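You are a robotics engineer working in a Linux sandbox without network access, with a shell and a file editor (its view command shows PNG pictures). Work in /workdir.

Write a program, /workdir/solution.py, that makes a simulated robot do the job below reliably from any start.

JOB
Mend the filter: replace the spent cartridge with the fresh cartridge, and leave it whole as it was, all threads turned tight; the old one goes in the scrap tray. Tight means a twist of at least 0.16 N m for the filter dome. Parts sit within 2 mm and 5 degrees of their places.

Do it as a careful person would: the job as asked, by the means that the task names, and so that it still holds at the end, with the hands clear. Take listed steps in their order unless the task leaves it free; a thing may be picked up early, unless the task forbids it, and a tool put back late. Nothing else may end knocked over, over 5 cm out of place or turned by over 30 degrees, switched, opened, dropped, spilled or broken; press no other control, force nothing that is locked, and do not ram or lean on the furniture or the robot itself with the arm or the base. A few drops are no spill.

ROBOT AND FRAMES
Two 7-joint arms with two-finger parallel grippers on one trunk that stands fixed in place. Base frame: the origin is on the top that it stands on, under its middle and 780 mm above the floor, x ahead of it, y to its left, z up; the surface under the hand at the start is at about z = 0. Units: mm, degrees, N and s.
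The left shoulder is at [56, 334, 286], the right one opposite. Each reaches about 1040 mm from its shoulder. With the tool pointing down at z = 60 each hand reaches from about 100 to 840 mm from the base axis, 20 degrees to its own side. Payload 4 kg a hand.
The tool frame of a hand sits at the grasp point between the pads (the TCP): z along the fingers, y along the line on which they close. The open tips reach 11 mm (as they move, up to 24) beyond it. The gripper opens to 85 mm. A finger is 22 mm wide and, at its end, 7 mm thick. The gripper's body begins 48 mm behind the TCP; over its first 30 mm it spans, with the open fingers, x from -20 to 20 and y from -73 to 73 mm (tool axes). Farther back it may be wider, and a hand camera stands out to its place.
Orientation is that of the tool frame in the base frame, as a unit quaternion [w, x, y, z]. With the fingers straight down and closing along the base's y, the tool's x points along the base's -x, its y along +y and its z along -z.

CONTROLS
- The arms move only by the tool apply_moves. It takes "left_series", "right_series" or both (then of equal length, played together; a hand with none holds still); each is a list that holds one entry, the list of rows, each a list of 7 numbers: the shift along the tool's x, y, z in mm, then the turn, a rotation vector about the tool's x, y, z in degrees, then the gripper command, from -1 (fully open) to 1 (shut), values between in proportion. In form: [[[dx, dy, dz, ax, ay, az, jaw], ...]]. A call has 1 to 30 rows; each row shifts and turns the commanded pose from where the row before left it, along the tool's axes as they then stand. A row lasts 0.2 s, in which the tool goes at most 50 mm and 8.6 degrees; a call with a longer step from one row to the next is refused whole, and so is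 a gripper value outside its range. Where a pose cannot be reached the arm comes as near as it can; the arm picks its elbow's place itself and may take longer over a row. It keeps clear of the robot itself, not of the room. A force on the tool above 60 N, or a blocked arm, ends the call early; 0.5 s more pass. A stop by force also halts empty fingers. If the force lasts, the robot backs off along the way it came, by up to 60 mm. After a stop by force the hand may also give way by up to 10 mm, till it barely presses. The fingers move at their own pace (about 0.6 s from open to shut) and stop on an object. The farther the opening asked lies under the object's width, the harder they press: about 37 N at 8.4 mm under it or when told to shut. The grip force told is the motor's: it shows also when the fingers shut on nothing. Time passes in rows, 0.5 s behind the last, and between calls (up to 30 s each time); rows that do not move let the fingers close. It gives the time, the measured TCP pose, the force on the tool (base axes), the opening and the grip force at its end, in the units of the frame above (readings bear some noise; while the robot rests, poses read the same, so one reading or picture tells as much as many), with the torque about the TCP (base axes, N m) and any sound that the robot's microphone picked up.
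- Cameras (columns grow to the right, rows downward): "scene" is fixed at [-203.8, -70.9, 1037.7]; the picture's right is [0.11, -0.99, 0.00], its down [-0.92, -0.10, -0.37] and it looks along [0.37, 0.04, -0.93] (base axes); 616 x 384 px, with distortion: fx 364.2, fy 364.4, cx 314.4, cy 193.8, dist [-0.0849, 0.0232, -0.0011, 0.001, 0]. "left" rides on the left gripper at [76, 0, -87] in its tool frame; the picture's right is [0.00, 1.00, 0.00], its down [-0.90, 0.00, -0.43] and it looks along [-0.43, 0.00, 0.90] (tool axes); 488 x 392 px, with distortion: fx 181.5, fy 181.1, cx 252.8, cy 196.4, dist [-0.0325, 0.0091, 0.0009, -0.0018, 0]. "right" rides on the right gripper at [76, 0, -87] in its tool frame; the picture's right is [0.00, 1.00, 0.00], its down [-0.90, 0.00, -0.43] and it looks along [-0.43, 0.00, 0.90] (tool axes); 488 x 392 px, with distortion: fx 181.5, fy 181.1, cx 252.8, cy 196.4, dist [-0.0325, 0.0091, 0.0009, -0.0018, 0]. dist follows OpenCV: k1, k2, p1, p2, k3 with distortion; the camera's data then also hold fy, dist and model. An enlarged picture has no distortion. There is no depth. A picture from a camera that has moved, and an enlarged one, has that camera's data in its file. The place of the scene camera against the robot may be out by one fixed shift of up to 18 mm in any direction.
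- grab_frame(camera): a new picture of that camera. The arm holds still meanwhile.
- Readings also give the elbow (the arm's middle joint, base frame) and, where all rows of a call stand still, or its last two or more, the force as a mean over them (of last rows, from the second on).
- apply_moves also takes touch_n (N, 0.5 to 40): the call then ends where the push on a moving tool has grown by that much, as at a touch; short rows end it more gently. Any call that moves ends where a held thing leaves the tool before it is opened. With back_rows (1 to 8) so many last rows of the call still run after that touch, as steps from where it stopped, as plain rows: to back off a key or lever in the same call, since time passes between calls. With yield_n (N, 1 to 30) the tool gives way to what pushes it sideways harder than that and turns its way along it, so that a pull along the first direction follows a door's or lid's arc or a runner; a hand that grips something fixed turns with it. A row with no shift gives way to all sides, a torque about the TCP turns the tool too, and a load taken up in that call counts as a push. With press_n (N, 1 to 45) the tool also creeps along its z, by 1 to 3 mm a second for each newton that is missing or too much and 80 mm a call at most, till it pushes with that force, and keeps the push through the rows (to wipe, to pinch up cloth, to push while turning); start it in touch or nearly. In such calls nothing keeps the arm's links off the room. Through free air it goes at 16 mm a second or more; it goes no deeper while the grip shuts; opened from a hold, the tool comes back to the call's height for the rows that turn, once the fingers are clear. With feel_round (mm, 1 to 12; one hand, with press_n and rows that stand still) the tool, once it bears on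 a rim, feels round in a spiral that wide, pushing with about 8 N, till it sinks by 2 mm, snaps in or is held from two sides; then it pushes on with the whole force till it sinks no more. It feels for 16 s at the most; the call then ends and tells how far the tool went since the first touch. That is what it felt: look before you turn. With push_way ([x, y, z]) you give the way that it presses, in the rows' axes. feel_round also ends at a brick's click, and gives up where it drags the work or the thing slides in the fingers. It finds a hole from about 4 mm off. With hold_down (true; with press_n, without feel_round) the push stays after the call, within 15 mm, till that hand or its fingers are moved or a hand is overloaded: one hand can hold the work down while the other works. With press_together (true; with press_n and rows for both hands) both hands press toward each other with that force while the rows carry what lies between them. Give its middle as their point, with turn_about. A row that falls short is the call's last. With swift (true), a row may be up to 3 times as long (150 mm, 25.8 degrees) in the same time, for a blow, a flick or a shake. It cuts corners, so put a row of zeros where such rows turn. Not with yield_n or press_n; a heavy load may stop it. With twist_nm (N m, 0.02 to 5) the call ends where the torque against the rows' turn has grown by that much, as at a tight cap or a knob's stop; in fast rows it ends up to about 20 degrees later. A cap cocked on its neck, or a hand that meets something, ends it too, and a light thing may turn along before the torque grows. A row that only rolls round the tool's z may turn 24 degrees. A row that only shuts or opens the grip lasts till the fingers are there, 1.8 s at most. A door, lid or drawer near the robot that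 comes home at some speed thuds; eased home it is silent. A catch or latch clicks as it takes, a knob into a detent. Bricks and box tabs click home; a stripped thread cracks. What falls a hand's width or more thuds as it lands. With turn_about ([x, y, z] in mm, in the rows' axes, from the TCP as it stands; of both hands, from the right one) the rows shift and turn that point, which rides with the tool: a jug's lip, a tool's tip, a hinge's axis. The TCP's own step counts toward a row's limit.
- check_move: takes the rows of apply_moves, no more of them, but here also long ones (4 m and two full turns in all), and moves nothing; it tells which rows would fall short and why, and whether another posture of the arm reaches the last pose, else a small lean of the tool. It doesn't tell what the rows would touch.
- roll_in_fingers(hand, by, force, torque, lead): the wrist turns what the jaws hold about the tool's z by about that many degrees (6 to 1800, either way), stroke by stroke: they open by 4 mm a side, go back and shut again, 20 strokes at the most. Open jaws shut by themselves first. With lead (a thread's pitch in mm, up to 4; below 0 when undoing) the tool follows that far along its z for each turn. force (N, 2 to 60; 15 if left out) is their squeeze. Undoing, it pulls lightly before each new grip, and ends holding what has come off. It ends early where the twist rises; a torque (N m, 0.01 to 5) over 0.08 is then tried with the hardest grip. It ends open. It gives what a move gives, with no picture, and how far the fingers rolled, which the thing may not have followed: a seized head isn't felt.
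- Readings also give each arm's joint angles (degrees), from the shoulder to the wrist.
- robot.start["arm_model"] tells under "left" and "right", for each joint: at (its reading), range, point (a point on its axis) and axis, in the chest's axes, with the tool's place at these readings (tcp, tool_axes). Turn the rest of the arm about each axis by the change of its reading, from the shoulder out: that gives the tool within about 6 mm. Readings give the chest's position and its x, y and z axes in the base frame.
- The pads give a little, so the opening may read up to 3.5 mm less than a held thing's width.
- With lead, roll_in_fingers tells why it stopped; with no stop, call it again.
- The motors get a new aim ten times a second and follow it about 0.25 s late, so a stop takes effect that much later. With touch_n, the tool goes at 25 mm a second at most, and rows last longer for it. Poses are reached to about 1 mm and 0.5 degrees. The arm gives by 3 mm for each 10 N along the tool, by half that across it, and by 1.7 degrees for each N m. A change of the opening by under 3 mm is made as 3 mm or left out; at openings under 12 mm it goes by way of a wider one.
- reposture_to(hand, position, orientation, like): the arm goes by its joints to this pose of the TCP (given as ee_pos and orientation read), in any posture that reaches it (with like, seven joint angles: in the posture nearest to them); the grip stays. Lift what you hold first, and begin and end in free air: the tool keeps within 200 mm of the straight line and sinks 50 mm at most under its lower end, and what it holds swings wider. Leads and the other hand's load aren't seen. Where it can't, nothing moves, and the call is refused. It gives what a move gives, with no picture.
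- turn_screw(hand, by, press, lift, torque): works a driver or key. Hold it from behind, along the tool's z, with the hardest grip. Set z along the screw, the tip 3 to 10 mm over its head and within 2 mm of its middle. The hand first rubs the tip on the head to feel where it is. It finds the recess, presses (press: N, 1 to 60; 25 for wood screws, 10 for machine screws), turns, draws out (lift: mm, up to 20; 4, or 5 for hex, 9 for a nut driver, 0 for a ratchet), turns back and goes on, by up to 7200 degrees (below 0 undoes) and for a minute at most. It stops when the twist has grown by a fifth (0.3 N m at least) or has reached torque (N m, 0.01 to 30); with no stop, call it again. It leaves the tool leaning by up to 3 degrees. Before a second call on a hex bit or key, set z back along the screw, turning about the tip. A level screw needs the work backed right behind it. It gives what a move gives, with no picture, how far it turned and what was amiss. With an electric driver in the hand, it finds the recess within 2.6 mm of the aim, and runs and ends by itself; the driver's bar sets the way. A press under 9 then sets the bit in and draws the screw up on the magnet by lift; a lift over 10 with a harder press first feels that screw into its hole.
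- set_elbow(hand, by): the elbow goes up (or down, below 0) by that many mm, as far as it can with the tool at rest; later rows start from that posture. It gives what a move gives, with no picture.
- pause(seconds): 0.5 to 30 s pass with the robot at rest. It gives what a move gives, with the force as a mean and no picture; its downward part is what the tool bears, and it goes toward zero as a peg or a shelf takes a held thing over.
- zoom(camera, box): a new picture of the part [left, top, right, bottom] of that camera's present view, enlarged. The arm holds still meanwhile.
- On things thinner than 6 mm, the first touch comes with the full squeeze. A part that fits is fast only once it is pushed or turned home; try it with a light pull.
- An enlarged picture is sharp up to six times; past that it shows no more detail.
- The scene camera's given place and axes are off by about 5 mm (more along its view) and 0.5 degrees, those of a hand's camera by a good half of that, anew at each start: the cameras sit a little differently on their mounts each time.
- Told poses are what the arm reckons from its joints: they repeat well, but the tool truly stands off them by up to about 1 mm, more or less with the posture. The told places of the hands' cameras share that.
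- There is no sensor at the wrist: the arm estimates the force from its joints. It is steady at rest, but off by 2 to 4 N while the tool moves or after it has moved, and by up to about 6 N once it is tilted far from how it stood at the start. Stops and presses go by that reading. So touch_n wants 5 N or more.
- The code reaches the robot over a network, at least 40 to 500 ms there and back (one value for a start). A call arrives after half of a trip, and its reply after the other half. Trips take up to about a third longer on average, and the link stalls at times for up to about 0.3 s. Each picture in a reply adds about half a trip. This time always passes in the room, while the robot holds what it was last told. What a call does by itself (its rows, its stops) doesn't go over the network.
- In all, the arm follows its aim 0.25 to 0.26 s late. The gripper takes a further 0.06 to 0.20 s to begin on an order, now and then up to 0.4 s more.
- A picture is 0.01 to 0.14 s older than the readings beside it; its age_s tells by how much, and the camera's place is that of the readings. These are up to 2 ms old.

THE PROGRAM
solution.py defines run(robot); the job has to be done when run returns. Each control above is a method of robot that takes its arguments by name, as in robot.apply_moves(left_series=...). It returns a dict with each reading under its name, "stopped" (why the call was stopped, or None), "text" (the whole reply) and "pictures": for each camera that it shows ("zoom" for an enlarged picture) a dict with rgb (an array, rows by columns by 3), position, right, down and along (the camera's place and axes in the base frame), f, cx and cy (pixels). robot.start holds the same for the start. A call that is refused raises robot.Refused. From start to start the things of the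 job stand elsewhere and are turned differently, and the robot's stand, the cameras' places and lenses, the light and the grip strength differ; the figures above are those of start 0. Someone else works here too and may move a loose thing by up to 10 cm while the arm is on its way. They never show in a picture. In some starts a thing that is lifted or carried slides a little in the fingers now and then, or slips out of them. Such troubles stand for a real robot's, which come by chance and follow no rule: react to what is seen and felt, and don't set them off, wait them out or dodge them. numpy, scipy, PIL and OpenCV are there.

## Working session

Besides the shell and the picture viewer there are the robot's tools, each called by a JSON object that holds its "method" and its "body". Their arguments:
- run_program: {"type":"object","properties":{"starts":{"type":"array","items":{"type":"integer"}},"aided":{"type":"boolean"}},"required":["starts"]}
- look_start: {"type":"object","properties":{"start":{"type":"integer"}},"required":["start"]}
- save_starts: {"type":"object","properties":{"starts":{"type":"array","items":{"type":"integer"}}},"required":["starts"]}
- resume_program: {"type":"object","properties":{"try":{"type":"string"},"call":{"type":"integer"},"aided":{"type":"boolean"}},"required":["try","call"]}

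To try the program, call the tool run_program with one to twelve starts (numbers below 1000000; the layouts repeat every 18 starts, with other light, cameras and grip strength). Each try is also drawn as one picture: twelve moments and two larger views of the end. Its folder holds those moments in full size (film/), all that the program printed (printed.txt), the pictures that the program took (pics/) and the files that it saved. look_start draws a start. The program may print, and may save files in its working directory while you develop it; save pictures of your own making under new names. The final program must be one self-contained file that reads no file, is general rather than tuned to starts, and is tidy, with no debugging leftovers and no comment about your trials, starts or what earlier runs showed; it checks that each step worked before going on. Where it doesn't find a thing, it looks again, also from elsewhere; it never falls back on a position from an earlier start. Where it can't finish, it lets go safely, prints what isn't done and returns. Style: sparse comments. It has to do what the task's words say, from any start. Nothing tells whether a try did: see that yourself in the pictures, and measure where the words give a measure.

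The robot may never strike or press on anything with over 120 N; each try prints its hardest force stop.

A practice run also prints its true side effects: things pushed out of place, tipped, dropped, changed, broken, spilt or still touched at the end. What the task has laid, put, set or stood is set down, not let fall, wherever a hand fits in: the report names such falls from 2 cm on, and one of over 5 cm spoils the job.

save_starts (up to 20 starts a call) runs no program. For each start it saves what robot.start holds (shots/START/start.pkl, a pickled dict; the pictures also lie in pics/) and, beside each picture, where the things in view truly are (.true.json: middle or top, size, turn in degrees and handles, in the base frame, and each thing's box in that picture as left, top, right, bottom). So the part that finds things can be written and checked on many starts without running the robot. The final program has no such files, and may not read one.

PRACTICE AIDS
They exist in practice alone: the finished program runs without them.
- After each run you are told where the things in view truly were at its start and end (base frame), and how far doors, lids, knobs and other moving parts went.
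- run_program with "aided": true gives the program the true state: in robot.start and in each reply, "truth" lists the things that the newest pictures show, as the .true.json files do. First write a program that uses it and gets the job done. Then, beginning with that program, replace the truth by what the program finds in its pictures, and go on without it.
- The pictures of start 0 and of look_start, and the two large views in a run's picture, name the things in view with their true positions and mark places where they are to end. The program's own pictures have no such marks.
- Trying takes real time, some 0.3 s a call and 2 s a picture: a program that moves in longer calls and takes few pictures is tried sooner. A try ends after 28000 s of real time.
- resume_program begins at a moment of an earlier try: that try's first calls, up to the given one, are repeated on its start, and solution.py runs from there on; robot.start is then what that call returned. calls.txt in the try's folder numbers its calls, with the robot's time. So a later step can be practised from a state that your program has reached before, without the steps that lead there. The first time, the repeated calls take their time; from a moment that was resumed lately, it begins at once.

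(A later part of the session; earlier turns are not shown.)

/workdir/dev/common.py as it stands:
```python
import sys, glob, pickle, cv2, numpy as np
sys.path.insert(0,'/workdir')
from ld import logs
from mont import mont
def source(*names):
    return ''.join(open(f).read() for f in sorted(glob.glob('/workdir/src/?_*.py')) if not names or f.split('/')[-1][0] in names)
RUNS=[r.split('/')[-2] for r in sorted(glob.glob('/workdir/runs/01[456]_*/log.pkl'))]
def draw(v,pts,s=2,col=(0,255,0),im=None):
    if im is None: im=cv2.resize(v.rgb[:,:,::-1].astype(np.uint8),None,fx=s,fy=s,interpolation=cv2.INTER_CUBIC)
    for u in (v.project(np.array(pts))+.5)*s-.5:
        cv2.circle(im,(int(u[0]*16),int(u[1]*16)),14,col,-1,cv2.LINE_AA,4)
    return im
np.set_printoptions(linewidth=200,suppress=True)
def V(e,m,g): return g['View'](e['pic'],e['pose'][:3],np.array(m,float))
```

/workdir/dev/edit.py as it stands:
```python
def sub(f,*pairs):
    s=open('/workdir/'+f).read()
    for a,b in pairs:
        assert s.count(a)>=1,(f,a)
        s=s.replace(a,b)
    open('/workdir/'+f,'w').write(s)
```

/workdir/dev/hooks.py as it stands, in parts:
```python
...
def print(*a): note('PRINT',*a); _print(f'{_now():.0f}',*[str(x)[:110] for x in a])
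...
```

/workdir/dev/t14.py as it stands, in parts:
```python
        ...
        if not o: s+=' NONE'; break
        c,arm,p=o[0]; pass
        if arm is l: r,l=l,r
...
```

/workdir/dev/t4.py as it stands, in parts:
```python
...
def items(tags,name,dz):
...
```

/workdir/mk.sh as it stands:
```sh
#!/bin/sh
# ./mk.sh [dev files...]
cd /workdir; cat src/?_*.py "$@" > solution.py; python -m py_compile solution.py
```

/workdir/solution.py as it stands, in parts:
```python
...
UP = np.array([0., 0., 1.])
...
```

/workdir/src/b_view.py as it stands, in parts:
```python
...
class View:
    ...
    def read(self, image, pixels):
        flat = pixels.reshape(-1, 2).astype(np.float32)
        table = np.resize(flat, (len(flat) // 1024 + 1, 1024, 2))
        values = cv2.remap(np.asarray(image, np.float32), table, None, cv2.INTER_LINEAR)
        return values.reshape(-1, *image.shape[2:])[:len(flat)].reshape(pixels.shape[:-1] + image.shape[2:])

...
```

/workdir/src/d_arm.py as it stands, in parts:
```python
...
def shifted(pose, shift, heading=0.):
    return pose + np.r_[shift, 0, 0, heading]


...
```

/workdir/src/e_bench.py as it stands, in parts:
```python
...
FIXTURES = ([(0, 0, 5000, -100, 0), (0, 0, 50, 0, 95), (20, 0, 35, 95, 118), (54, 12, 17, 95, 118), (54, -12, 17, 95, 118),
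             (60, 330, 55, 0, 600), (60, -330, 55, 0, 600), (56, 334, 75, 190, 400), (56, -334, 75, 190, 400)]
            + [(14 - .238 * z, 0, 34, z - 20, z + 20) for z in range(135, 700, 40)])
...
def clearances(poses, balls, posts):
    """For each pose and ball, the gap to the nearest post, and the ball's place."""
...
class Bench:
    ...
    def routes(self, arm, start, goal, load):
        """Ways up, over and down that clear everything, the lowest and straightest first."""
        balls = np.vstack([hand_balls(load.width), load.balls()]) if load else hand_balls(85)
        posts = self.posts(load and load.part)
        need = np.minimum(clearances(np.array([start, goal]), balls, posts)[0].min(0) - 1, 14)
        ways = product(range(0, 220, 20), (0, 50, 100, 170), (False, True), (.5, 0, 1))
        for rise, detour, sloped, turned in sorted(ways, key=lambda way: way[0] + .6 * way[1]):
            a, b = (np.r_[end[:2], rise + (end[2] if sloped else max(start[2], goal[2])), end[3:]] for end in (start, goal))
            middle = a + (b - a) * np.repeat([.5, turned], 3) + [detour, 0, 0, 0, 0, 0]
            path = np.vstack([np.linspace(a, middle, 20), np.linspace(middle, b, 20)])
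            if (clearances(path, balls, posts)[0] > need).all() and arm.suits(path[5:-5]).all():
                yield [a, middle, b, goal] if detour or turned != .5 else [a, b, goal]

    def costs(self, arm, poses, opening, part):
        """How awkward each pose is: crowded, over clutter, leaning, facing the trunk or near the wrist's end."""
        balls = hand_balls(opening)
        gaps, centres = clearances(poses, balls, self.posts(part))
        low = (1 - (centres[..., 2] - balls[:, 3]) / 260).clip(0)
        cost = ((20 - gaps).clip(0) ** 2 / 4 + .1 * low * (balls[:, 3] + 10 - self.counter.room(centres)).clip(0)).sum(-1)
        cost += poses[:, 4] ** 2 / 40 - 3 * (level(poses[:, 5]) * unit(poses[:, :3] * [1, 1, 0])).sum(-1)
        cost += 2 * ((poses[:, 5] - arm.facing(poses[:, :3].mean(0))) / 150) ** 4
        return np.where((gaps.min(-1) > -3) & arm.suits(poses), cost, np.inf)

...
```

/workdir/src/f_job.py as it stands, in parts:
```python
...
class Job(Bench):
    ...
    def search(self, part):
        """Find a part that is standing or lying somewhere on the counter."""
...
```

```bash
cd /workdir && python - <<'E'
import sys; sys.path.insert(0,'dev')
from edit import sub
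sub('src/e_bench.py',("""        low = (1 - (centres""","""        gaps = np.minimum(gaps, clearances(shifted(poses, 60 * UP), balls, np.array(FIXTURES))[0])
        low = (1 - (centres"""),
("[0].min(0) - 1, 14)","[0].min(0) - 2, 12)"))
E
cd dev && python t14.py | cut -c1-260
```

```text
[ 86.69999695 204.5          0.        ] [63. 45.] (np.float64(-60.503948884035594), np.float64(119.4960511159644)) (np.float64(-109.79930050990731), np.float64(70.20069949009269))
0 (44, -76) | sp r 0/9>47 [ 87. 182.] z110 | fr l 15/-52>-10 z110d [290, 290, 117] 3.3s
1 (192, -173) | sp r 0/9>47 [ 87. 182.] z110 | fr l 0/-65>-10 z110 [290, 290, 117] 3.4s
2 (0, -254) | fr r 30/125>49 NOWAY [390, 390, 117][(87, 30, 124, 49, False), (87, 30, 134, 49, False), (88, 30, 144, 49, False), (92, 30, 114, 49, False), (126, 30, 104, 49, True)] 11.3s
3 (30, -85) | fr l 0/-84>-10 z110d [290, 290, 117] 3.6s
4 (167, -206) | fr l 0/-38>-10 z190 [290, 290, 117] 3.8s
5 (176, -174) | fr l 0/-37>-10 z110 [290, 290, 117] 3.5s
6 (181, 148) | fr r 0/-5>9 z110 [290, 290, 117] 3.3s
7 (168, -108) | fr r 0/-6>9 z110 [290, 290, 117] 3.6s
8 (120, -260) | fr r 30/29>49 z129 [290, 290, 117] 3.5s
9 (28, -241) | fr r 30/87>49 z109d [290, 290, 117] 3.3s
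10 (5, -205) | fr l 15/-195>-10 z110 [290, 290, 117] 3.4s
11 (23, -240) | fr l 15/-243>-10 z110 [290, 290, 117] 3.4s
12 (177, -117) | fr r 0/-19>9 z110 [290, 290, 117] 3.9s
13 (172, -173) | fr l 0/-27>-10 z110 [290, 290, 117] 3.8s
14 (197, -129) | fr r 0/-65>9 z110 [290, 290, 117] 3.6s
15 (-4, -247) | fr l 15/-226>-10 z130 [290, 290, 117] 3.3s
16 (167, -115) | fr r 0/-7>9 z110 [290, 290, 117] 3.8s
17 (187, -33) | fr r 0/-14>9 z110 [290, 290, 117] 3.9s
```

```bash
cd /workdir && python - <<'E'
import sys; sys.path.insert(0,'dev')
from edit import sub
sub('src/e_bench.py',("""        gaps = np.minimum(gaps, clearances(shifted(poses, 60 * UP), balls, np.array(FIXTURES))[0])
""",""))
s=open('/workdir/dev/t14.py').read()
s=s.replace("        c,arm,p=o[0]; pass","        c,arm,p=o[0]; s+=str([(a.side[0],int(c)) for c,a,_ in o]) if part is j.fresh else ''")
open('/workdir/dev/t14.py','w').write(s)
E
cd dev && python t14.py | cut -c1-260
```

```text
[ 86.69999695 204.5          0.        ] [63. 45.] (np.float64(-60.503948884035594), np.float64(119.4960511159644)) (np.float64(-109.79930050990731), np.float64(70.20069949009269))
0 (44, -76) | sp r 0/9>57 [ 87. 182.] z110[('l', 54), ('r', 79)] | fr l 15/-52>-10 z110d [290, 290, 117] 3.3s
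1 (192, -173) | sp r 0/9>57 [ 87. 182.] z110[('l', 46), ('r', 50)] | fr l 0/-65>-10 z110 [290, 290, 117] 3.5s
2 (0, -254)[('l', 63), ('r', 87)] | fr l 15/-225>-10 z110d [290, 290, 290, 117] 3.5s
3 (30, -85)[('l', 42), ('r', 67)] | fr l 0/-84>-10 z110d [290, 290, 117] 3.0s
4 (167, -206)[('l', 43), ('r', 54)] | fr l 0/-38>-10 z190 [290, 290, 117] 3.3s
5 (176, -174)[('l', 46), ('r', 50)] | fr l 0/-37>-10 z110 [290, 290, 117] 3.2s
6 (181, 148)[('r', 24), ('l', 45)] | fr r 0/-5>9 z110 [290, 290, 117] 3.1s
7 (168, -108)[('r', 24), ('l', 32)] | fr r 0/-6>9 z110 [290, 290, 117] 3.3s
8 (120, -260)[('l', 59), ('r', 82)] | fr l 15/46>-10 z110 [290, 290, 117] 2.9s
9 (28, -241)[('l', 67), ('r', 85)] | fr l 15/-243>-10 z110 [290, 290, 117] 3.3s
10 (5, -205)[('l', 60), ('r', 85)] | fr l 15/-165>-10 z100d [290, 203, 117, 117] 4.5s
11 (23, -240)[('l', 62), ('r', 87)] | fr l 15/-223>-10 z110d [310, 310, 310, 117] 4.0s
12 (177, -117)[('r', 24), ('l', 32)] | fr r 0/-19>9 z110 [290, 290, 117] 3.5s
13 (172, -173)[('l', 45), ('r', 49)] | fr l 0/-27>-10 z110 [290, 290, 117] 3.0s
14 (197, -129)[('r', 29), ('l', 36)] | fr r 0/-65>9 z110 [290, 290, 117] 3.3s
15 (-4, -247)[('l', 61), ('r', 88)] | fr l 15/-196>-10 z110d [290, 290, 290, 117] 3.2s
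16 (167, -115)[('r', 26), ('l', 34)] | fr r 0/-7>9 z110 [290, 290, 117] 3.4s
17 (187, -33)[('r', 28), ('l', 36)] | fr r 0/-14>9 z110 [290, 290, 117] 3.4s
```

```bash
cd /workdir && ./mk.sh dev/hooks.py
```

```text
(no output)
```

{"method": "run_program", "body": {"starts": [32,4,25,30,3,9,10,11,17], "aided": true}}

```text
start 32: the program ran to its end; ended at 870 s after 647 calls; force stops 0; side effects: none; picture: runs/024_start32/film.png
truly, at the start (base frame, mm): fresh cartridge middle [197.0, -129.0, 31.0], turned -110.0 degrees; filter dome middle [117.0, -5.0, 79.0], turned -90.0 degrees; filter scrap top [87.0, 200.0, 4.0], turned -90.0 degrees; measuring jug middle [560.0, 220.0, 73.0], turned 78.0 degrees; filter leaflet middle [357.0, -245.0, 115.0], turned -90.0 degrees; rinsing bowl middle [320.0, 220.0, 40.0], turned -90.0 degrees; cleaner plug middle [648.0, -350.0, 150.0], turned -90.0 degrees; kitchen scale middle [335.0, 15.0, 9.0], turned -86.0 degrees; funnel middle [555.0, 10.0, 63.0], turned -65.0 degrees; kitchen scale tare button middle [253.0, -46.0, 19.0], slid to -0.0 (shut 0.0, open 2.0); cleaner lid middle [498.0, -500.0, 124.0], turned to -0.0 degrees (shut 0.0, open 95.0); cleaner cord middle [616.0, -377.0, 36.0]; scrap tray middle [87.0, 200.0, 14.0], turned -90.0 degrees; tarry glass downstem middle [238.0, -404.0, 8.0], turned -97.0 degrees; ultrasonic cleaner middle [490.0, -500.0, 61.0], turned -90.0 degrees
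truly, at the end (base frame, mm): fresh cartridge middle [117.0, -4.0, 53.0], turned -44.0 degrees; filter dome middle [116.0, -4.0, 79.0], turned 102.0 degrees; spent cartridge middle [87.0, 182.0, 35.0], turned -43.0 degrees; filter scrap top [87.0, 200.0, 4.0], turned -90.0 degrees; filter base middle [117.0, 7.0, 19.0], turned -92.0 degrees; kitchen scale tare button middle [253.0, -46.0, 19.0], slid to -0.0 (shut 0.0, open 2.0); cartridge stand middle [97.0, -175.0, 9.0], turned -90.0 degrees; kitchen scale middle [335.0, 15.0, 9.0], turned -86.0 degrees; scrap tray middle [87.0, 200.0, 14.0], turned -90.0 degrees; rinsing bowl middle [320.0, 220.0, 40.0], turned -90.0 degrees; filter leaflet middle [357.0, -245.0, 115.0], turned -90.0 degrees; measuring jug middle [560.0, 220.0, 73.0], turned 78.0 degrees
truly, parts that move: kitchen scale tare button slides from 0 (shut) to 2 (open) mm: -0 at the start, -0 to -0 on the way, -0 at the end; cleaner lid turns from 0 (shut) to 95 (open) degrees: -0 at the start, -0 to -0 on the way, -0 at the end; top desk drawer unit drawer slides from 0 (shut) to 405 (open) mm: 0 at the start, 0 to 0 on the way, 0 at the end
511 Setback: the dome slipped out of the fingers
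869 Done: the fresh cartridge is in, the dome is tight, and the spent cartridge is in the tray.

start 4: the program ran to its end; ended at 906 s after 813 calls; force stops 0; side effects: none; picture: runs/024_start4/film.png
truly, at the start (base frame, mm): fresh cartridge middle [167.0, -206.0, 31.0], turned 134.0 degrees; filter dome middle [117.0, -5.0, 79.0], turned -90.0 degrees; filter scrap top [87.0, 200.0, 4.0], turned -90.0 degrees; cleaner plug middle [648.0, -350.0, 150.0], turned -90.0 degrees; filter leaflet middle [357.0, -245.0, 115.0], turned -90.0 degrees; measuring jug middle [560.0, 220.0, 73.0], turned 78.0 degrees; rinsing bowl middle [320.0, 220.0, 40.0], turned -90.0 degrees; cleaner cord middle [616.0, -377.0, 36.0]; cleaner lid middle [498.0, -500.0, 124.0], turned to -0.0 degrees (shut 0.0, open 95.0); ultrasonic cleaner middle [490.0, -500.0, 61.0], turned -90.0 degrees; funnel middle [555.0, 10.0, 63.0], turned -65.0 degrees; kitchen scale middle [335.0, 15.0, 9.0], turned -86.0 degrees; cleaner power button middle [402.0, -525.0, 59.0], slid to -0.0 (shut 0.0, open 2.0); kitchen scale tare button middle [253.0, -46.0, 19.0], slid to -0.0 (shut 0.0, open 2.0); tarry glass downstem middle [238.0, -404.0, 8.0], turned -97.0 degrees; wide tarry glass bowl middle [300.0, -490.0, 27.0], turned -90.0 degrees
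truly, at the end (base frame, mm): filter dome middle [118.0, -4.0, 79.0], turned 94.0 degrees; spent cartridge middle [88.0, 184.0, 35.0], turned -54.0 degrees; filter scrap top [87.0, 200.0, 4.0], turned -90.0 degrees; cleaner lid middle [498.0, -500.0, 124.0], turned to -0.0 degrees (shut 0.0, open 95.0); filter base middle [118.0, 7.0, 19.0], turned -91.0 degrees; kitchen scale tare button middle [253.0, -46.0, 19.0], slid to -0.0 (shut 0.0, open 2.0); cleaner plug middle [648.0, -350.0, 150.0], turned -90.0 degrees; bottle cap middle [470.0, -700.0, 143.0], turned -90.0 degrees; cartridge stand middle [97.0, -175.0, 9.0], turned -90.0 degrees; ultrasonic cleaner middle [490.0, -500.0, 61.0], turned -90.0 degrees; kitchen scale middle [335.0, 15.0, 9.0], turned -86.0 degrees; scrap tray middle [87.0, 200.0, 14.0], turned -90.0 degrees; wide tarry glass bowl middle [300.0, -490.0, 27.0], turned -90.0 degrees; monitor plug middle [648.0, -720.0, 150.0], turned -90.0 degrees; bottle of cleaning alcohol middle [470.0, -700.0, 74.0], turned -90.0 degrees; cleaner cord middle [616.0, -377.0, 36.0]
truly, parts that move: cleaner lid turns from 0 (shut) to 95 (open) degrees: -0 at the start, -0 to -0 on the way, -0 at the end; cleaner power button slides from 0 (shut) to 2 (open) mm: -0 at the start, -0 to -0 on the way, -0 at the end; kitchen scale tare button slides from 0 (shut) to 2 (open) mm: -0 at the start, -0 to -0 on the way, -0 at the end; glass cleaner bottle trigger turns from 0 (shut) to 20 (open) degrees: -0 at the start, -0 to -0 on the way, -0 at the end
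906 Done: the fresh cartridge is in, the dome is tight, and the spent cartridge is in the tray.

start 25: the program ran to its end; ended at 833 s after 681 calls; force stops 0; side effects: none; picture: runs/024_start25/film.png
truly, at the start (base frame, mm): fresh cartridge middle [168.0, -108.0, 31.0], turned 67.0 degrees; filter dome middle [117.0, -5.0, 79.0], turned -90.0 degrees; filter scrap top [87.0, 200.0, 4.0], turned -90.0 degrees; filter leaflet middle [357.0, -245.0, 115.0], turned -90.0 degrees; measuring jug middle [560.0, 220.0, 73.0], turned 78.0 degrees; rinsing bowl middle [320.0, 220.0, 40.0], turned -90.0 degrees; cleaner plug middle [648.0, -350.0, 150.0], turned -90.0 degrees; funnel middle [555.0, 10.0, 63.0], turned -65.0 degrees; kitchen scale tare button middle [253.0, -46.0, 19.0], slid to -0.0 (shut 0.0, open 2.0); kitchen scale middle [335.0, 15.0, 9.0], turned -86.0 degrees; cleaner cord middle [616.0, -377.0, 36.0]; cleaner lid middle [498.0, -500.0, 124.0], turned to -0.0 degrees (shut 0.0, open 95.0); tarry glass downstem middle [238.0, -404.0, 8.0], turned -97.0 degrees; ultrasonic cleaner middle [490.0, -500.0, 61.0], turned -90.0 degrees; cartridge stand middle [97.0, -175.0, 9.0], turned -90.0 degrees; wide tarry glass bowl middle [300.0, -490.0, 27.0], turned -90.0 degrees
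truly, at the end (base frame, mm): fresh cartridge middle [116.0, -5.0, 53.0], turned 89.0 degrees; filter dome middle [116.0, -5.0, 79.0], turned 87.0 degrees; spent cartridge middle [81.0, 183.0, 35.0], turned -42.0 degrees; filter scrap top [87.0, 200.0, 4.0], turned -90.0 degrees; filter base middle [117.0, 6.0, 19.0], turned -93.0 degrees; kitchen scale tare button middle [253.0, -46.0, 19.0], slid to -0.0 (shut 0.0, open 2.0); cartridge stand middle [97.0, -175.0, 9.0], turned -90.0 degrees; kitchen scale middle [335.0, 15.0, 9.0], turned -86.0 degrees; scrap tray middle [87.0, 200.0, 14.0], turned -90.0 degrees; rinsing bowl middle [320.0, 220.0, 40.0], turned -90.0 degrees; filter leaflet middle [357.0, -245.0, 115.0], turned -90.0 degrees; measuring jug middle [560.0, 220.0, 73.0], turned 78.0 degrees
truly, parts that move: kitchen scale tare button slides from 0 (shut) to 2 (open) mm: -0 at the start, -0 to -0 on the way, -0 at the end; cleaner lid turns from 0 (shut) to 95 (open) degrees: -0 at the start, -0 to -0 on the way, -0 at the end
411 Setback: the brass screen is not where it was seen
832 Done: the fresh cartridge is in, the dome is tight, and the spent cartridge is in the tray.

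start 30: the program ran to its end; ended at 1100 s after 817 calls; force stops 0; side effects: none; picture: runs/024_start30/film.png
truly, at the start (base frame, mm): fresh cartridge middle [177.0, -117.0, 31.0], turned 130.0 degrees; filter dome middle [117.0, -5.0, 79.0], turned -90.0 degrees; filter scrap top [87.0, 200.0, 4.0], turned -90.0 degrees; filter leaflet middle [357.0, -245.0, 115.0], turned -90.0 degrees; measuring jug middle [560.0, 220.0, 73.0], turned 78.0 degrees; rinsing bowl middle [320.0, 220.0, 40.0], turned -90.0 degrees; cleaner plug middle [648.0, -350.0, 150.0], turned -90.0 degrees; funnel middle [555.0, 10.0, 63.0], turned -65.0 degrees; kitchen scale middle [335.0, 15.0, 9.0], turned -86.0 degrees; kitchen scale tare button middle [253.0, -46.0, 19.0], slid to -0.0 (shut 0.0, open 2.0); cleaner lid middle [498.0, -500.0, 124.0], turned to -0.0 degrees (shut 0.0, open 95.0); cleaner cord middle [616.0, -377.0, 36.0]
truly, at the end (base frame, mm): fresh cartridge middle [119.0, -5.0, 53.0], turned 156.0 degrees; filter dome middle [118.0, -6.0, 79.0], turned 89.0 degrees; spent cartridge middle [88.0, 184.0, 35.0], turned -42.0 degrees; filter scrap top [87.0, 200.0, 4.0], turned -90.0 degrees; filter base middle [119.0, 5.0, 19.0], turned -91.0 degrees; kitchen scale tare button middle [253.0, -46.0, 19.0], slid to -0.0 (shut 0.0, open 2.0); cartridge stand middle [97.0, -175.0, 9.0], turned -90.0 degrees; kitchen scale middle [335.0, 15.0, 9.0], turned -86.0 degrees; scrap tray middle [87.0, 200.0, 14.0], turned -90.0 degrees; rinsing bowl middle [320.0, 220.0, 40.0], turned -90.0 degrees; filter leaflet middle [357.0, -245.0, 115.0], turned -90.0 degrees; measuring jug middle [560.0, 220.0, 73.0], turned 78.0 degrees
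truly, parts that move: kitchen scale tare button slides from 0 (shut) to 2 (open) mm: -0 at the start, -0 to -0 on the way, -0 at the end; cleaner lid turns from 0 (shut) to 95 (open) degrees: -0 at the start, -0 to -0 on the way, -0 at the end
1099 Done: the fresh cartridge is in, the dome is tight, and the spent cartridge is in the tray.

start 3: the program ran to its end; ended at 892 s after 766 calls; force stops 0; side effects: none; picture: runs/024_start3/film.png
truly, at the start (base frame, mm): fresh cartridge middle [30.0, -85.0, 31.0], turned 151.0 degrees; filter dome middle [117.0, -5.0, 79.0], turned -90.0 degrees; filter scrap top [87.0, 200.0, 4.0], turned -90.0 degrees; filter leaflet middle [357.0, -245.0, 115.0], turned -90.0 degrees; rinsing bowl middle [320.0, 220.0, 40.0], turned -90.0 degrees; measuring jug middle [560.0, 220.0, 73.0], turned 78.0 degrees; cleaner plug middle [648.0, -350.0, 150.0], turned -90.0 degrees; funnel middle [555.0, 10.0, 63.0], turned -65.0 degrees; kitchen scale middle [335.0, 15.0, 9.0], turned -86.0 degrees; kitchen scale tare button middle [253.0, -46.0, 19.0], slid to -0.0 (shut 0.0, open 2.0); cleaner cord middle [616.0, -377.0, 36.0]; cleaner lid middle [498.0, -500.0, 124.0], turned to -0.0 degrees (shut 0.0, open 95.0); scrap tray middle [87.0, 200.0, 14.0], turned -90.0 degrees
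truly, at the end (base frame, mm): filter dome middle [117.0, -5.0, 79.0], turned 45.0 degrees; spent cartridge middle [85.0, 182.0, 35.0], turned -54.0 degrees; filter scrap top [87.0, 200.0, 4.0], turned -90.0 degrees; cleaner lid middle [498.0, -500.0, 124.0], turned to -0.0 degrees (shut 0.0, open 95.0); filter base middle [117.0, 6.0, 19.0], turned -92.0 degrees; kitchen scale tare button middle [253.0, -46.0, 19.0], slid to -0.0 (shut 0.0, open 2.0); cleaner plug middle [648.0, -350.0, 150.0], turned -90.0 degrees; bottle cap middle [470.0, -700.0, 143.0], turned -90.0 degrees; cleaner power button middle [402.0, -525.0, 59.0], slid to -0.0 (shut 0.0, open 2.0); cartridge stand middle [97.0, -175.0, 9.0], turned -90.0 degrees; ultrasonic cleaner middle [490.0, -500.0, 61.0], turned -90.0 degrees; kitchen scale middle [335.0, 15.0, 9.0], turned -86.0 degrees; scrap tray middle [87.0, 200.0, 14.0], turned -90.0 degrees; wide tarry glass bowl middle [300.0, -490.0, 27.0], turned -90.0 degrees; monitor plug middle [648.0, -720.0, 150.0], turned -90.0 degrees; bottle of cleaning alcohol middle [470.0, -700.0, 74.0], turned -90.0 degrees
truly, parts that move: kitchen scale tare button slides from 0 (shut) to 2 (open) mm: -0 at the start, -0 to -0 on the way, -0 at the end; cleaner lid turns from 0 (shut) to 95 (open) degrees: -0 at the start, -0 to -0 on the way, -0 at the end; cleaner power button slides from 0 (shut) to 2 (open) mm: -0 at the start, -0 to -0 on the way, -0 at the end
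892 Done: the fresh cartridge is in, the dome is tight, and the spent cartridge is in the tray.

start 9: the program ran to its end; ended at 1007 s after 730 calls; force stops 0; side effects: none; picture: runs/024_start9/film.png
truly, at the start (base frame, mm): fresh cartridge middle [28.0, -241.0, 31.0], turned -103.0 degrees; filter dome middle [117.0, -5.0, 79.0], turned -90.0 degrees; filter scrap top [87.0, 200.0, 4.0], turned -90.0 degrees; cleaner plug middle [648.0, -350.0, 150.0], turned -90.0 degrees; filter leaflet middle [357.0, -245.0, 115.0], turned -90.0 degrees; cleaner lid middle [498.0, -500.0, 124.0], turned to -0.0 degrees (shut 0.0, open 95.0); kitchen scale middle [335.0, 15.0, 9.0], turned -86.0 degrees; rinsing bowl middle [320.0, 220.0, 40.0], turned -90.0 degrees; measuring jug middle [560.0, 220.0, 73.0], turned 78.0 degrees; cleaner cord middle [616.0, -377.0, 36.0]; funnel middle [555.0, 10.0, 63.0], turned -65.0 degrees; kitchen scale tare button middle [253.0, -46.0, 19.0], slid to -0.0 (shut 0.0, open 2.0); ultrasonic cleaner middle [490.0, -500.0, 61.0], turned -90.0 degrees; cleaner power button middle [402.0, -525.0, 59.0], slid to -0.0 (shut 0.0, open 2.0); filter base middle [117.0, 6.0, 19.0], turned -90.0 degrees; wide tarry glass bowl middle [300.0, -490.0, 27.0], turned -90.0 degrees
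truly, at the end (base frame, mm): filter dome middle [116.0, -4.0, 79.0], turned 45.0 degrees; spent cartridge middle [85.0, 182.0, 35.0], turned -36.0 degrees; filter scrap top [87.0, 200.0, 4.0], turned -90.0 degrees; cleaner lid middle [498.0, -500.0, 124.0], turned to -0.0 degrees (shut 0.0, open 95.0); filter base middle [117.0, 7.0, 19.0], turned -91.0 degrees; kitchen scale tare button middle [253.0, -46.0, 19.0], slid to -0.0 (shut 0.0, open 2.0); cleaner plug middle [648.0, -350.0, 150.0], turned -90.0 degrees; bottle cap middle [470.0, -700.0, 143.0], turned -90.0 degrees; cartridge stand middle [97.0, -175.0, 9.0], turned -90.0 degrees; ultrasonic cleaner middle [490.0, -500.0, 61.0], turned -90.0 degrees; kitchen scale middle [335.0, 15.0, 9.0], turned -86.0 degrees; scrap tray middle [87.0, 200.0, 14.0], turned -90.0 degrees; wide tarry glass bowl middle [300.0, -490.0, 27.0], turned -90.0 degrees; monitor plug middle [648.0, -720.0, 150.0], turned -90.0 degrees; bottle of cleaning alcohol middle [470.0, -700.0, 74.0], turned -90.0 degrees; rinsing bowl middle [320.0, 220.0, 40.0], turned -90.0 degrees
truly, parts that move: cleaner lid turns from 0 (shut) to 95 (open) degrees: -0 at the start, -0 to -0 on the way, -0 at the end; kitchen scale tare button slides from 0 (shut) to 2 (open) mm: -0 at the start, -0 to -0 on the way, -0 at the end; cleaner power button slides from 0 (shut) to 2 (open) mm: -0 at the start, -0 to -0 on the way, -0 at the end; glass cleaner bottle trigger turns from 0 (shut) to 20 (open) degrees: -0 at the start, -0 to -0 on the way, -0 at the end
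527 Setback: the brass screen is not where it was seen
1007 Done: the fresh cartridge is in, the dome is tight, and the spent cartridge is in the tray.

start 10: the program ran to its end; ended at 1092 s after 873 calls; force stops 0; side effects: none; picture: runs/024_start10/film.png
truly, at the start (base frame, mm): fresh cartridge middle [5.0, -205.0, 31.0], turned 99.0 degrees; filter dome middle [117.0, -5.0, 79.0], turned -90.0 degrees; filter scrap top [87.0, 200.0, 4.0], turned -90.0 degrees; filter leaflet middle [357.0, -245.0, 115.0], turned -90.0 degrees; measuring jug middle [560.0, 220.0, 73.0], turned 78.0 degrees; cleaner plug middle [648.0, -350.0, 150.0], turned -90.0 degrees; rinsing bowl middle [320.0, 220.0, 40.0], turned -90.0 degrees; cleaner lid middle [498.0, -500.0, 124.0], turned to -0.0 degrees (shut 0.0, open 95.0); funnel middle [555.0, 10.0, 63.0], turned -65.0 degrees; kitchen scale middle [335.0, 15.0, 9.0], turned -86.0 degrees; kitchen scale tare button middle [253.0, -46.0, 19.0], slid to -0.0 (shut 0.0, open 2.0); cleaner cord middle [616.0, -377.0, 36.0]; tarry glass downstem middle [238.0, -404.0, 8.0], turned -97.0 degrees; ultrasonic cleaner middle [490.0, -500.0, 61.0], turned -90.0 degrees; wide tarry glass bowl middle [300.0, -490.0, 27.0], turned -90.0 degrees
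truly, at the end (base frame, mm): filter dome middle [116.0, -3.0, 79.0], turned 44.0 degrees; spent cartridge middle [88.0, 179.0, 35.0], turned -64.0 degrees; filter scrap top [87.0, 200.0, 4.0], turned -90.0 degrees; cleaner lid middle [498.0, -500.0, 124.0], turned to -0.0 degrees (shut 0.0, open 95.0); filter base middle [116.0, 8.0, 19.0], turned -91.0 degrees; kitchen scale tare button middle [253.0, -46.0, 19.0], slid to -0.0 (shut 0.0, open 2.0); cleaner plug middle [648.0, -350.0, 150.0], turned -90.0 degrees; bottle cap middle [470.0, -700.0, 143.0], turned -90.0 degrees; cartridge stand middle [97.0, -175.0, 9.0], turned -90.0 degrees; ultrasonic cleaner middle [490.0, -500.0, 61.0], turned -90.0 degrees; kitchen scale middle [335.0, 15.0, 9.0], turned -86.0 degrees; scrap tray middle [87.0, 200.0, 14.0], turned -90.0 degrees; wide tarry glass bowl middle [300.0, -490.0, 27.0], turned -90.0 degrees; monitor plug middle [648.0, -720.0, 150.0], turned -90.0 degrees; bottle of cleaning alcohol middle [470.0, -700.0, 74.0], turned -90.0 degrees; rinsing bowl middle [320.0, 220.0, 40.0], turned -90.0 degrees
truly, parts that move: cleaner lid turns from 0 (shut) to 95 (open) degrees: -0 at the start, -0 to -0 on the way, -0 at the end; kitchen scale tare button slides from 0 (shut) to 2 (open) mm: -0 at the start, -0 to -0 on the way, -0 at the end; glass cleaner bottle trigger turns from 0 (shut) to 20 (open) degrees: -0 at the start, -0 to -0 on the way, -0 at the end
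1092 Done: the fresh cartridge is in, the dome is tight, and the spent cartridge is in the tray.

start 11: the program ran to its end; ended at 992 s after 783 calls; force stops 0; side effects: none; picture: runs/024_start11/film.png
truly, at the start (base frame, mm): fresh cartridge middle [23.0, -240.0, 31.0], turned -98.0 degrees; filter dome middle [117.0, -5.0, 79.0], turned -90.0 degrees; filter scrap top [87.0, 200.0, 4.0], turned -90.0 degrees; measuring jug middle [560.0, 220.0, 73.0], turned 78.0 degrees; filter leaflet middle [357.0, -245.0, 115.0], turned -90.0 degrees; rinsing bowl middle [320.0, 220.0, 40.0], turned -90.0 degrees; funnel middle [555.0, 10.0, 63.0], turned -65.0 degrees; kitchen scale middle [335.0, 15.0, 9.0], turned -86.0 degrees; cleaner plug middle [648.0, -350.0, 150.0], turned -90.0 degrees; kitchen scale tare button middle [253.0, -46.0, 19.0], slid to -0.0 (shut 0.0, open 2.0); cleaner lid middle [498.0, -500.0, 124.0], turned to -0.0 degrees (shut 0.0, open 95.0); cleaner cord middle [616.0, -377.0, 36.0]; tarry glass downstem middle [238.0, -404.0, 8.0], turned -97.0 degrees; ultrasonic cleaner middle [490.0, -500.0, 61.0], turned -90.0 degrees; filter base middle [117.0, 6.0, 19.0], turned -90.0 degrees; wide tarry glass bowl middle [300.0, -490.0, 27.0], turned -90.0 degrees
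truly, at the end (base frame, mm): filter dome middle [117.0, -5.0, 79.0], turned 82.0 degrees; spent cartridge middle [90.0, 185.0, 35.0], turned -32.0 degrees; filter scrap top [87.0, 200.0, 4.0], turned -90.0 degrees; cleaner lid middle [498.0, -500.0, 124.0], turned to -0.0 degrees (shut 0.0, open 95.0); filter base middle [117.0, 6.0, 19.0], turned -93.0 degrees; kitchen scale tare button middle [253.0, -46.0, 19.0], slid to -0.0 (shut 0.0, open 2.0); cleaner plug middle [648.0, -350.0, 150.0], turned -90.0 degrees; bottle cap middle [470.0, -700.0, 143.0], turned -90.0 degrees; cartridge stand middle [97.0, -175.0, 9.0], turned -90.0 degrees; ultrasonic cleaner middle [490.0, -500.0, 61.0], turned -90.0 degrees; kitchen scale middle [335.0, 15.0, 9.0], turned -86.0 degrees; scrap tray middle [87.0, 200.0, 14.0], turned -90.0 degrees; wide tarry glass bowl middle [300.0, -490.0, 27.0], turned -90.0 degrees; monitor plug middle [648.0, -720.0, 150.0], turned -90.0 degrees; bottle of cleaning alcohol middle [470.0, -700.0, 74.0], turned -90.0 degrees; cleaner cord middle [616.0, -377.0, 36.0]
truly, parts that move: kitchen scale tare button slides from 0 (shut) to 2 (open) mm: -0 at the start, -0 to -0 on the way, -0 at the end; cleaner lid turns from 0 (shut) to 95 (open) degrees: -0 at the start, -0 to -0 on the way, -0 at the end; glass cleaner bottle trigger turns from 0 (shut) to 20 (open) degrees: -0 at the start, -0 to -0 on the way, -0 at the end
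991 Done: the fresh cartridge is in, the dome is tight, and the spent cartridge is in the tray.

start 17: the program ran to its end; ended at 908 s after 753 calls; force stops 0; side effects: none; picture: runs/024_start17/film.png
truly, at the start (base frame, mm): fresh cartridge middle [187.0, -33.0, 31.0], turned -179.0 degrees; filter dome middle [117.0, -5.0, 79.0], turned -90.0 degrees; filter scrap top [87.0, 200.0, 4.0], turned -90.0 degrees; measuring jug middle [560.0, 220.0, 73.0], turned 78.0 degrees; filter leaflet middle [357.0, -245.0, 115.0], turned -90.0 degrees; kitchen scale middle [335.0, 15.0, 9.0], turned -86.0 degrees; kitchen scale tare button middle [253.0, -46.0, 19.0], slid to -0.0 (shut 0.0, open 2.0); rinsing bowl middle [320.0, 220.0, 40.0], turned -90.0 degrees; funnel middle [555.0, 10.0, 63.0], turned -65.0 degrees; filter base middle [117.0, 6.0, 19.0], turned -90.0 degrees; cleaner plug middle [648.0, -350.0, 150.0], turned -90.0 degrees; cartridge stand middle [97.0, -175.0, 9.0], turned -90.0 degrees
truly, at the end (base frame, mm): fresh cartridge middle [118.0, -5.0, 53.0], turned -158.0 degrees; filter dome middle [117.0, -5.0, 79.0], turned 79.0 degrees; spent cartridge middle [83.0, 181.0, 35.0], turned -53.0 degrees; filter scrap top [87.0, 200.0, 4.0], turned -90.0 degrees; filter base middle [117.0, 6.0, 19.0], turned -92.0 degrees; kitchen scale tare button middle [253.0, -46.0, 19.0], slid to -0.0 (shut 0.0, open 2.0); cartridge stand middle [97.0, -175.0, 9.0], turned -90.0 degrees; kitchen scale middle [335.0, 15.0, 9.0], turned -86.0 degrees; scrap tray middle [87.0, 200.0, 14.0], turned -90.0 degrees; rinsing bowl middle [320.0, 220.0, 40.0], turned -90.0 degrees; filter leaflet middle [357.0, -245.0, 115.0],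 turned -90.0 degrees; measuring jug middle [560.0, 220.0, 73.0], turned 78.0 degrees
truly, parts that move: kitchen scale tare button slides from 0 (shut) to 2 (open) mm: -0 at the start, -0 to -0 on the way, -0 at the end
908 Done: the fresh cartridge is in, the dome is tight, and the spent cartridge is in the tray.
```

```bash
cd /workdir && cat > dev/tight.py <<'E'
import re,sys,glob
for f in sorted(sum((glob.glob(f'/workdir/runs/{a}*/log.txt') for a in sys.argv[1:]),[])):
    L=open(f).read().split('\n'); 
    ks=[i for i,l in enumerate(L) if '> screw_on' in l]
    if not ks: continue
    tot=0; last=[]; stops=[]
    for l in L[ks[-1]:]:
        m=re.search(r'twist (\S+) (\S+) = \((\S+), (\S+), (\S+).* F (\S+) T (\S+)',l)
        if m:
            tot-=float(m[3]); last.append(f'{float(m[3]):.0f}/{float(m[4]):.1f}/F{float(m[6]):.0f}/T{float(m[7]):.2f}')
            if m[5].startswith('stop'): stops.append(int(tot))
    tops=re.findall(r'< feel_top = (\S+)','\n'.join(L))
    print(f.split('/')[-2],int(tot),stops,tops,' '.join(last[-5:]))
E
python dev/tight.py 020 024; grep -c "OUT OF" runs/024*/log.txt; grep -h "check_move" runs/024*/log.txt | cut -c1-200 | head -12
```

```text
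020_start0 724 [553, 703] ['162.10', '162.80'] -4/0.1/F10/T0.17 -4/0.0/F8/T0.16 -4/-0.1/F10/T0.16 -4/-0.3/F14/T0.19 -4/-2.0/F12/T0.35
020_start15 740 [359, 700, 721, 742] ['162.10', '162.00'] -4/-0.0/F5/T0.22 -4/-0.8/F3/T0.45 1/-0.7/F-1/T-0.03 -4/-1.7/F6/T0.46 6/4.7/F-12/T0.23
020_start2 728 [296, 412, 472, 584, 711] ['162.10', '162.20'] -4/0.1/F13/T0.28 -4/-0.1/F13/T0.30 -4/-0.3/F12/T0.27 -4/-0.0/F12/T0.30 -4/-1.2/F11/T0.35
020_start6 740 [21, 433, 473, 508, 598, 698, 719] ['162.00', '162.20'] -4/-0.1/F6/T0.34 -4/-0.1/F9/T0.03 -4/0.1/F7/T0.28 -4/-0.8/F5/T0.38 -4/-2.7/F6/T0.30
020_start8 739 [220, 704, 725] ['161.90', '162.20'] -0/0.1/F-0/T-0.10 -4/0.0/F6/T0.27 -4/-0.1/F5/T0.26 -4/-0.0/F4/T0.20 -4/-1.7/F3/T0.33
024_start10 726 [34, 132, 162, 221, 250, 416, 470, 583, 678, 706, 726] ['161.80', '162.30'] -4/0.0/F13/T0.10 -4/-0.5/F13/T0.31 1/-1.1/F0/T-0.24 -4/-1.5/F14/T0.37 4/2.5/F-7/T0.11
024_start11 725 [115, 160, 209, 436, 549, 579, 654, 707] ['162.20', '162.00'] -4/-0.0/F13/T0.26 -4/0.1/F13/T0.23 -4/0.0/F12/T0.23 -4/-1.0/F11/T0.45 -4/-2.2/F11/T0.50
024_start17 723 [126, 371, 465, 494, 527, 611, 706] ['162.30', '162.30'] -4/0.1/F11/T0.38 -4/-0.6/F10/T0.22 -4/-0.1/F10/T0.20 -4/0.1/F11/T0.33 -4/-1.7/F11/T0.60
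024_start25 728 [95, 123, 190, 707] ['162.10', '162.00'] -4/-0.0/F9/T0.20 -4/-0.1/F8/T0.37 -4/-0.5/F14/T0.33 -4/0.1/F13/T0.31 -4/-2.7/F14/T0.49
024_start3 725 [11, 111, 166, 208, 333, 697, 718] ['162.00', '162.10'] -4/-0.5/F14/T0.26 -4/0.0/F14/T0.42 -0/1.2/F0/T-0.22 -4/0.0/F13/T0.19 -4/-2.2/F13/T0.52
024_start30 723 [34, 217, 257, 403, 448, 523, 587, 625, 695, 716] ['162.10', '162.20'] -4/-0.0/F12/T0.18 -4/-0.1/F12/T0.25 -0/1.6/F-1/T-0.19 -4/-0.1/F14/T0.24 -4/-1.6/F11/T0.51
024_start32 724 [189, 703] ['161.90', '161.90'] -4/-0.0/F12/T0.29 -4/0.1/F12/T0.41 -4/-0.0/F13/T0.25 -4/-0.3/F17/T0.31 -4/-1.6/F16/T0.46
024_start4 723 [107, 203, 243, 388, 558, 639, 688, 709] ['161.80', '161.90'] 0/0.8/F2/T-0.22 -4/0.1/F12/T0.18 -4/-0.1/F15/T0.12 -4/-0.3/F12/T0.16 -4/-1.6/F13/T0.43
024_start9 730 [196, 231, 371, 642, 720] ['161.70', '162.20'] -0/0.8/F0/T-0.14 -4/-0.0/F15/T0.20 -4/0.0/F13/T0.40 -4/-1.7/F14/T0.60 1/-0.8/F-8/T0.13
runs/024_start10/log.txt:0
runs/024_start11/log.txt:0
runs/024_start17/log.txt:0
runs/024_start25/log.txt:0
runs/024_start3/log.txt:0
runs/024_start30/log.txt:0
runs/024_start32/log.txt:0
runs/024_start4/log.txt:0
runs/024_start9/log.txt:0
```

```bash
cd /workdir && grep -B8 -A22 "PRINT Setback" runs/024_start32/log.txt | cut -c1-190
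```

```text
  485   > plan dome seat
  485   < plan = (seat, [176.6, 94.9, 83.0, 0.0, 0.0, 14.3], load(slant 0 foot [ 0.  0. 83.])) 
  490   - try_travel [176.6, 94.9, 173.0, 0.0, 0.0, 14.3] = True j [45, 33, -44, 98, 27, 59, -85]
  491   - sight dome [176.6, 94.9, -0.0] [0.0, 0.0, 1.0] False = (0.54, [176.6, 95.0, 0.0], [0.0, 0.0, 1.0]) TRUE mid [177.0, 95.0, 59.0] tilt 0 foot_z 0.0
  498   - feel [176.6, 95.0, 83.0, 0.0, 0.0, 14.3] 10 5 = False [176.5, 95.6, 83.1, 0.2, 0.1, 14.3] F [-0.1, -0.2, 1.8]
  509 < take = seat 
  509 > put seat
  509   stopped: stopped in row 5 (right hand): the held thing left the tool; the commanded pose is now the measured one
  511 PRINT Setback: the dome slipped out of the fingers
  511 > recover
  511   > let_go
  514   > take_stock
  516     - try_travel [117.1, -4.6, 195.0, 0.0, 0.0, 14.2] = True j [39, 18, -51, 115, 17, 54, -85]
  517     - check_base = (0.07, 0.01) 0.96 [117.0, -4.6, 0.0] -89.9 TRUE yaw -90.0
  520     - sight brass [117.0, -4.6, 77.0] [0.0, 0.0, 1.0] = (0.84, [117.7, -4.4, 77.0], [0.0, 0.0, 1.0]) TRUE mid [118.0, -5.0, 89.0] tilt 0 foot_z 77.0
  522     - sight dome [117.0, -4.6, 26.0] [0.0, 0.0, 1.0] = (0.23, [111.3, -5.6, 26.0], [0.0, 0.0, 1.0]) TRUE mid [179.0, 96.0, 59.0] tilt 0 foot_z 0.0
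  522 > search dome
  525   - try_travel [130.0, 0.0, 300.0, 0.0, 0.0, 0.0] = True j [33, 9, -51, 101, 7, 72, -86]
  530   - sight dome [180.5, 96.2, 0.0] [0.0, 0.0, 1.0] = (0.73, [178.9, 95.9, 0.0], [0.0, 0.0, 1.0]) TRUE mid [179.0, 96.0, 59.0] tilt 0 foot_z 0.0
  532   - sight dome [-117.5, -194.3, 0.0] [0.0, 0.0, 1.0] = (0.17, [-122.6, -194.7, 0.0], [0.0, 0.0, 1.0]) TRUE mid [179.0, 96.0, 59.0] tilt 0 foot_z 0.0
  534   - sight dome [-106.7, 188.6, 18.0] [0.0, 0.0, 1.0] = (0.15, [-110.7, 191.7, 18.0], [0.0, 0.0, 1.0]) TRUE mid [179.0, 96.0, 59.0] tilt 0 foot_z 0.0
  534 > take dome seat
  534   > plan dome seat
  534   < plan = (seat, [178.9, 95.9, 83.0, 0.0, 0.0, 14.1], load(slant 0 foot [ 0.  0. 83.])) 
  538   - try_travel [178.9, 95.9, 173.0, 0.0, 0.0, 14.1] = True j [44, 34, -46, 97, 28, 60, -85]
  539   - sight dome [178.9, 95.9, 0.0] [0.0, 0.0, 1.0] False = (0.54, [178.8, 96.1, 0.0], [0.0, 0.0, 1.0]) TRUE mid [179.0, 96.0, 59.0] tilt 0 foot_z 0.0
  546   - feel [178.8, 96.1, 83.0, 0.0, 0.0, 14.1] 10 5 = False [178.8, 96.2, 83.3, -0.1, 0.0, 14.3] F [-0.2, 0.5, 1.9]
  552 < take = seat 
  552 > put seat
  557   - try_travel [117.0, -4.6, 200.0, 0.0, 0.0, -0.5] [117.0, -4.6, 109.0, 0.0, 0.0, -0.5] [117.0, -4.6, 199.0, 0.0, 0.0, -0.5] = True j [40, 16, -48, 115, 15, 54, -97]
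  558   - check_base = (0.27, 0.01) 0.95 [116.8, -4.6, 0.0] -89.9 TRUE yaw -90.0
```

```bash
cd /workdir && cat > dev/tight2.py <<'E'
import re,sys,glob,numpy as np
P=[];C=[];U=[]
for f in sorted(sum((glob.glob(f'/workdir/runs/{a}*/log.txt') for a in sys.argv[1:]),[])):
    L=open(f).read().split('\n'); mode=None; tot=0
    for l in L:
        if '> screw_on' in l: mode='on'; tot=0
        if '> unscrew' in l: mode='off'; tot=0
        m=re.search(r'twist (\S+) (\S+) = \((\S+), (\S+), (\S+).* F (\S+) T (\S+)',l)
        if m:
            tot+=abs(float(m[3])); row=[float(m[4]),float(m[6]),float(m[7]),tot]
            if mode=='on' and tot<680: (P if m[1]=='-3.50' else C).append(row)
            if mode=='off': U.append(row)
for n,a in (('probe',P),('chunk',C),('undo',U)):
    a=np.array(a); print(n,len(a),'followed',np.percentile(a[:,0],[0,1,10,50,90,99,100]).round(2),'F',np.percentile(a[:,1],[0,1,10,50,90,100]).round(0),'T',np.percentile(a[:,2],[0,1,10,50,90,99,100]).round(2))
E
python dev/tight2.py 020 024; grep -h "sight .* True = " runs/02[04]*/log.txt | python -c "
import sys,re,numpy as np
D={}
for l in sys.stdin:
    m=re.search(r'sight (\w+) \[(\S+), (\S+), (\S+)\].* = \((\S+), \[(\S+), (\S+),',l); D.setdefault(m[1],[]).append((float(m[5]),np.hypot(float(m[2])-float(m[6]),float(m[3])-float(m[7]))))
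for k,a in D.items(): a=np.array(a); print(k,len(a),'score',np.percentile(a[:,0],[0,10,50,100]).round(2),'off',np.percentile(a[:,1],[50,90,100]).round(2))
"; grep -h "sight" runs/02[04]*/log.txt | grep -v " True = " | python -c "
import sys,re,numpy as np
D={}
for l in sys.stdin:
    m=re.search(r'sight (\w+) \[(\S+), (\S+), (\S+)\].* = \((\S+), \[(\S+), (\S+), (\S+)\].*TRUE mid \[(\S+), (\S+),',l)
    if m:
        e=np.hypot(float(m[9])-float(m[6]),float(m[10])-float(m[7])); D.setdefault((m[1],e<8,float(m[4])>20),[]).append((float(m[5]),e,np.hypot(float(m[2])-float(m[6]),float(m[3])-float(m[7]))))
for k,a in sorted(D.items()): a=np.array(a); print(k,len(a),'score',np.percentile(a[:,0],[0,10,50,100]).round(2),'err',np.percentile(a[:,1],[50,90,100]).round(1),'off',np.percentile(a[:,2],[50,90,100]).round(1))
"; grep -h "check_base" runs/02[04]*/log.txt | python -c "
import sys,re,numpy as np
a=np.array([[float(x) for x in re.search(r'= \((\S+), (\S+)\) (\S+)',l).groups()] for l in sys.stdin]); print(len(a),'moved',np.percentile(a[:,0],[50,90,99,100]),'score',np.percentile(a[:,2],[0,1,10,50]))"
```

```text
probe 360 followed [-0.31 -0.15 -0.06 -0.    0.06  0.17  0.25] F [ 8.  8.  9. 11. 14. 17.] T [-0.15 -0.11 -0.04  0.07  0.2   0.33  0.49]
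chunk 306 followed [-0.43 -0.29 -0.14  0.    0.11  0.34  0.54] F [-2. -1.  0. 10. 13. 15.] T [-0.2  -0.12 -0.05  0.07  0.19  0.27  0.33]
undo 180 followed [-0.23 -0.18 -0.1   0.01  0.11  0.26  0.69] F [-2. -1.  2.  5. 12. 15.] T [-0.42 -0.33 -0.21 -0.06  0.05  0.12  0.14]
dome 15 score [0.55 0.56 0.6  0.67] off [0.89 1.61 1.8 ]
brass 15 score [0.79 0.81 0.84 0.86] off [0.4 0.7 1. ]
spent 15 score [0.78 0.79 0.81 0.83] off [0.3  0.57 0.86]
('brass', np.False_, False) 2 score [0. 0. 0. 0.] err [53.  53.1 53.2] off [0. 0. 0.]
('brass', np.False_, True) 2 score [0. 0. 0. 0.] err [126.5 139.4 142.6] off [0. 0. 0.]
('brass', np.True_, False) 31 score [0.78 0.83 0.86 0.9 ] err [0.7 0.9 1.3] off [0.4 1.3 4.6]
('brass', np.True_, True) 15 score [0.84 0.86 0.87 0.9 ] err [0.5 1.  1.4] off [0.8 1.  1.3]
('dome', np.False_, False) 2 score [0.15 0.15 0.16 0.17] err [362.  407.5 418.9] off [5.1 5.1 5.1]
('dome', np.False_, True) 1 score [0.23 0.23 0.23 0.23] err [122.1 122.1 122.1] off [5.8 5.8 5.8]
('dome', np.True_, False) 31 score [0.54 0.55 0.61 0.73] err [0.4 1.  1.4] off [0.5 1.4 2.3]
('dome', np.True_, True) 14 score [0.55 0.55 0.59 0.67] err [0.6 1.5 1.9] off [0.5 1.5 1.7]
('fresh', np.False_, False) 16 score [0.   0.19 0.23 0.45] err [225.3 356.6 373.3] off [ 1.9 17.6 28. ]
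('fresh', np.False_, True) 2 score [0.29 0.3  0.36 0.42] err [224.7 272.3 284.3] off [5.3 7.1 7.5]
('fresh', np.True_, False) 30 score [0.62 0.67 0.79 0.91] err [0.7 1.5 2.4] off [1.2 2.7 8.3]
('fresh', np.True_, True) 16 score [0.73 0.75 0.79 0.83] err [0.5 0.8 0.9] off [0.4 0.7 0.9]
('spent', np.True_, False) 28 score [0.75 0.78 0.8  0.84] err [0.9 1.4 1.6] off [0.6 1.5 2.6]
1229 moved [0.18   0.54   1.1072 3.15  ] score [0.66 0.81 0.85 0.91]
```

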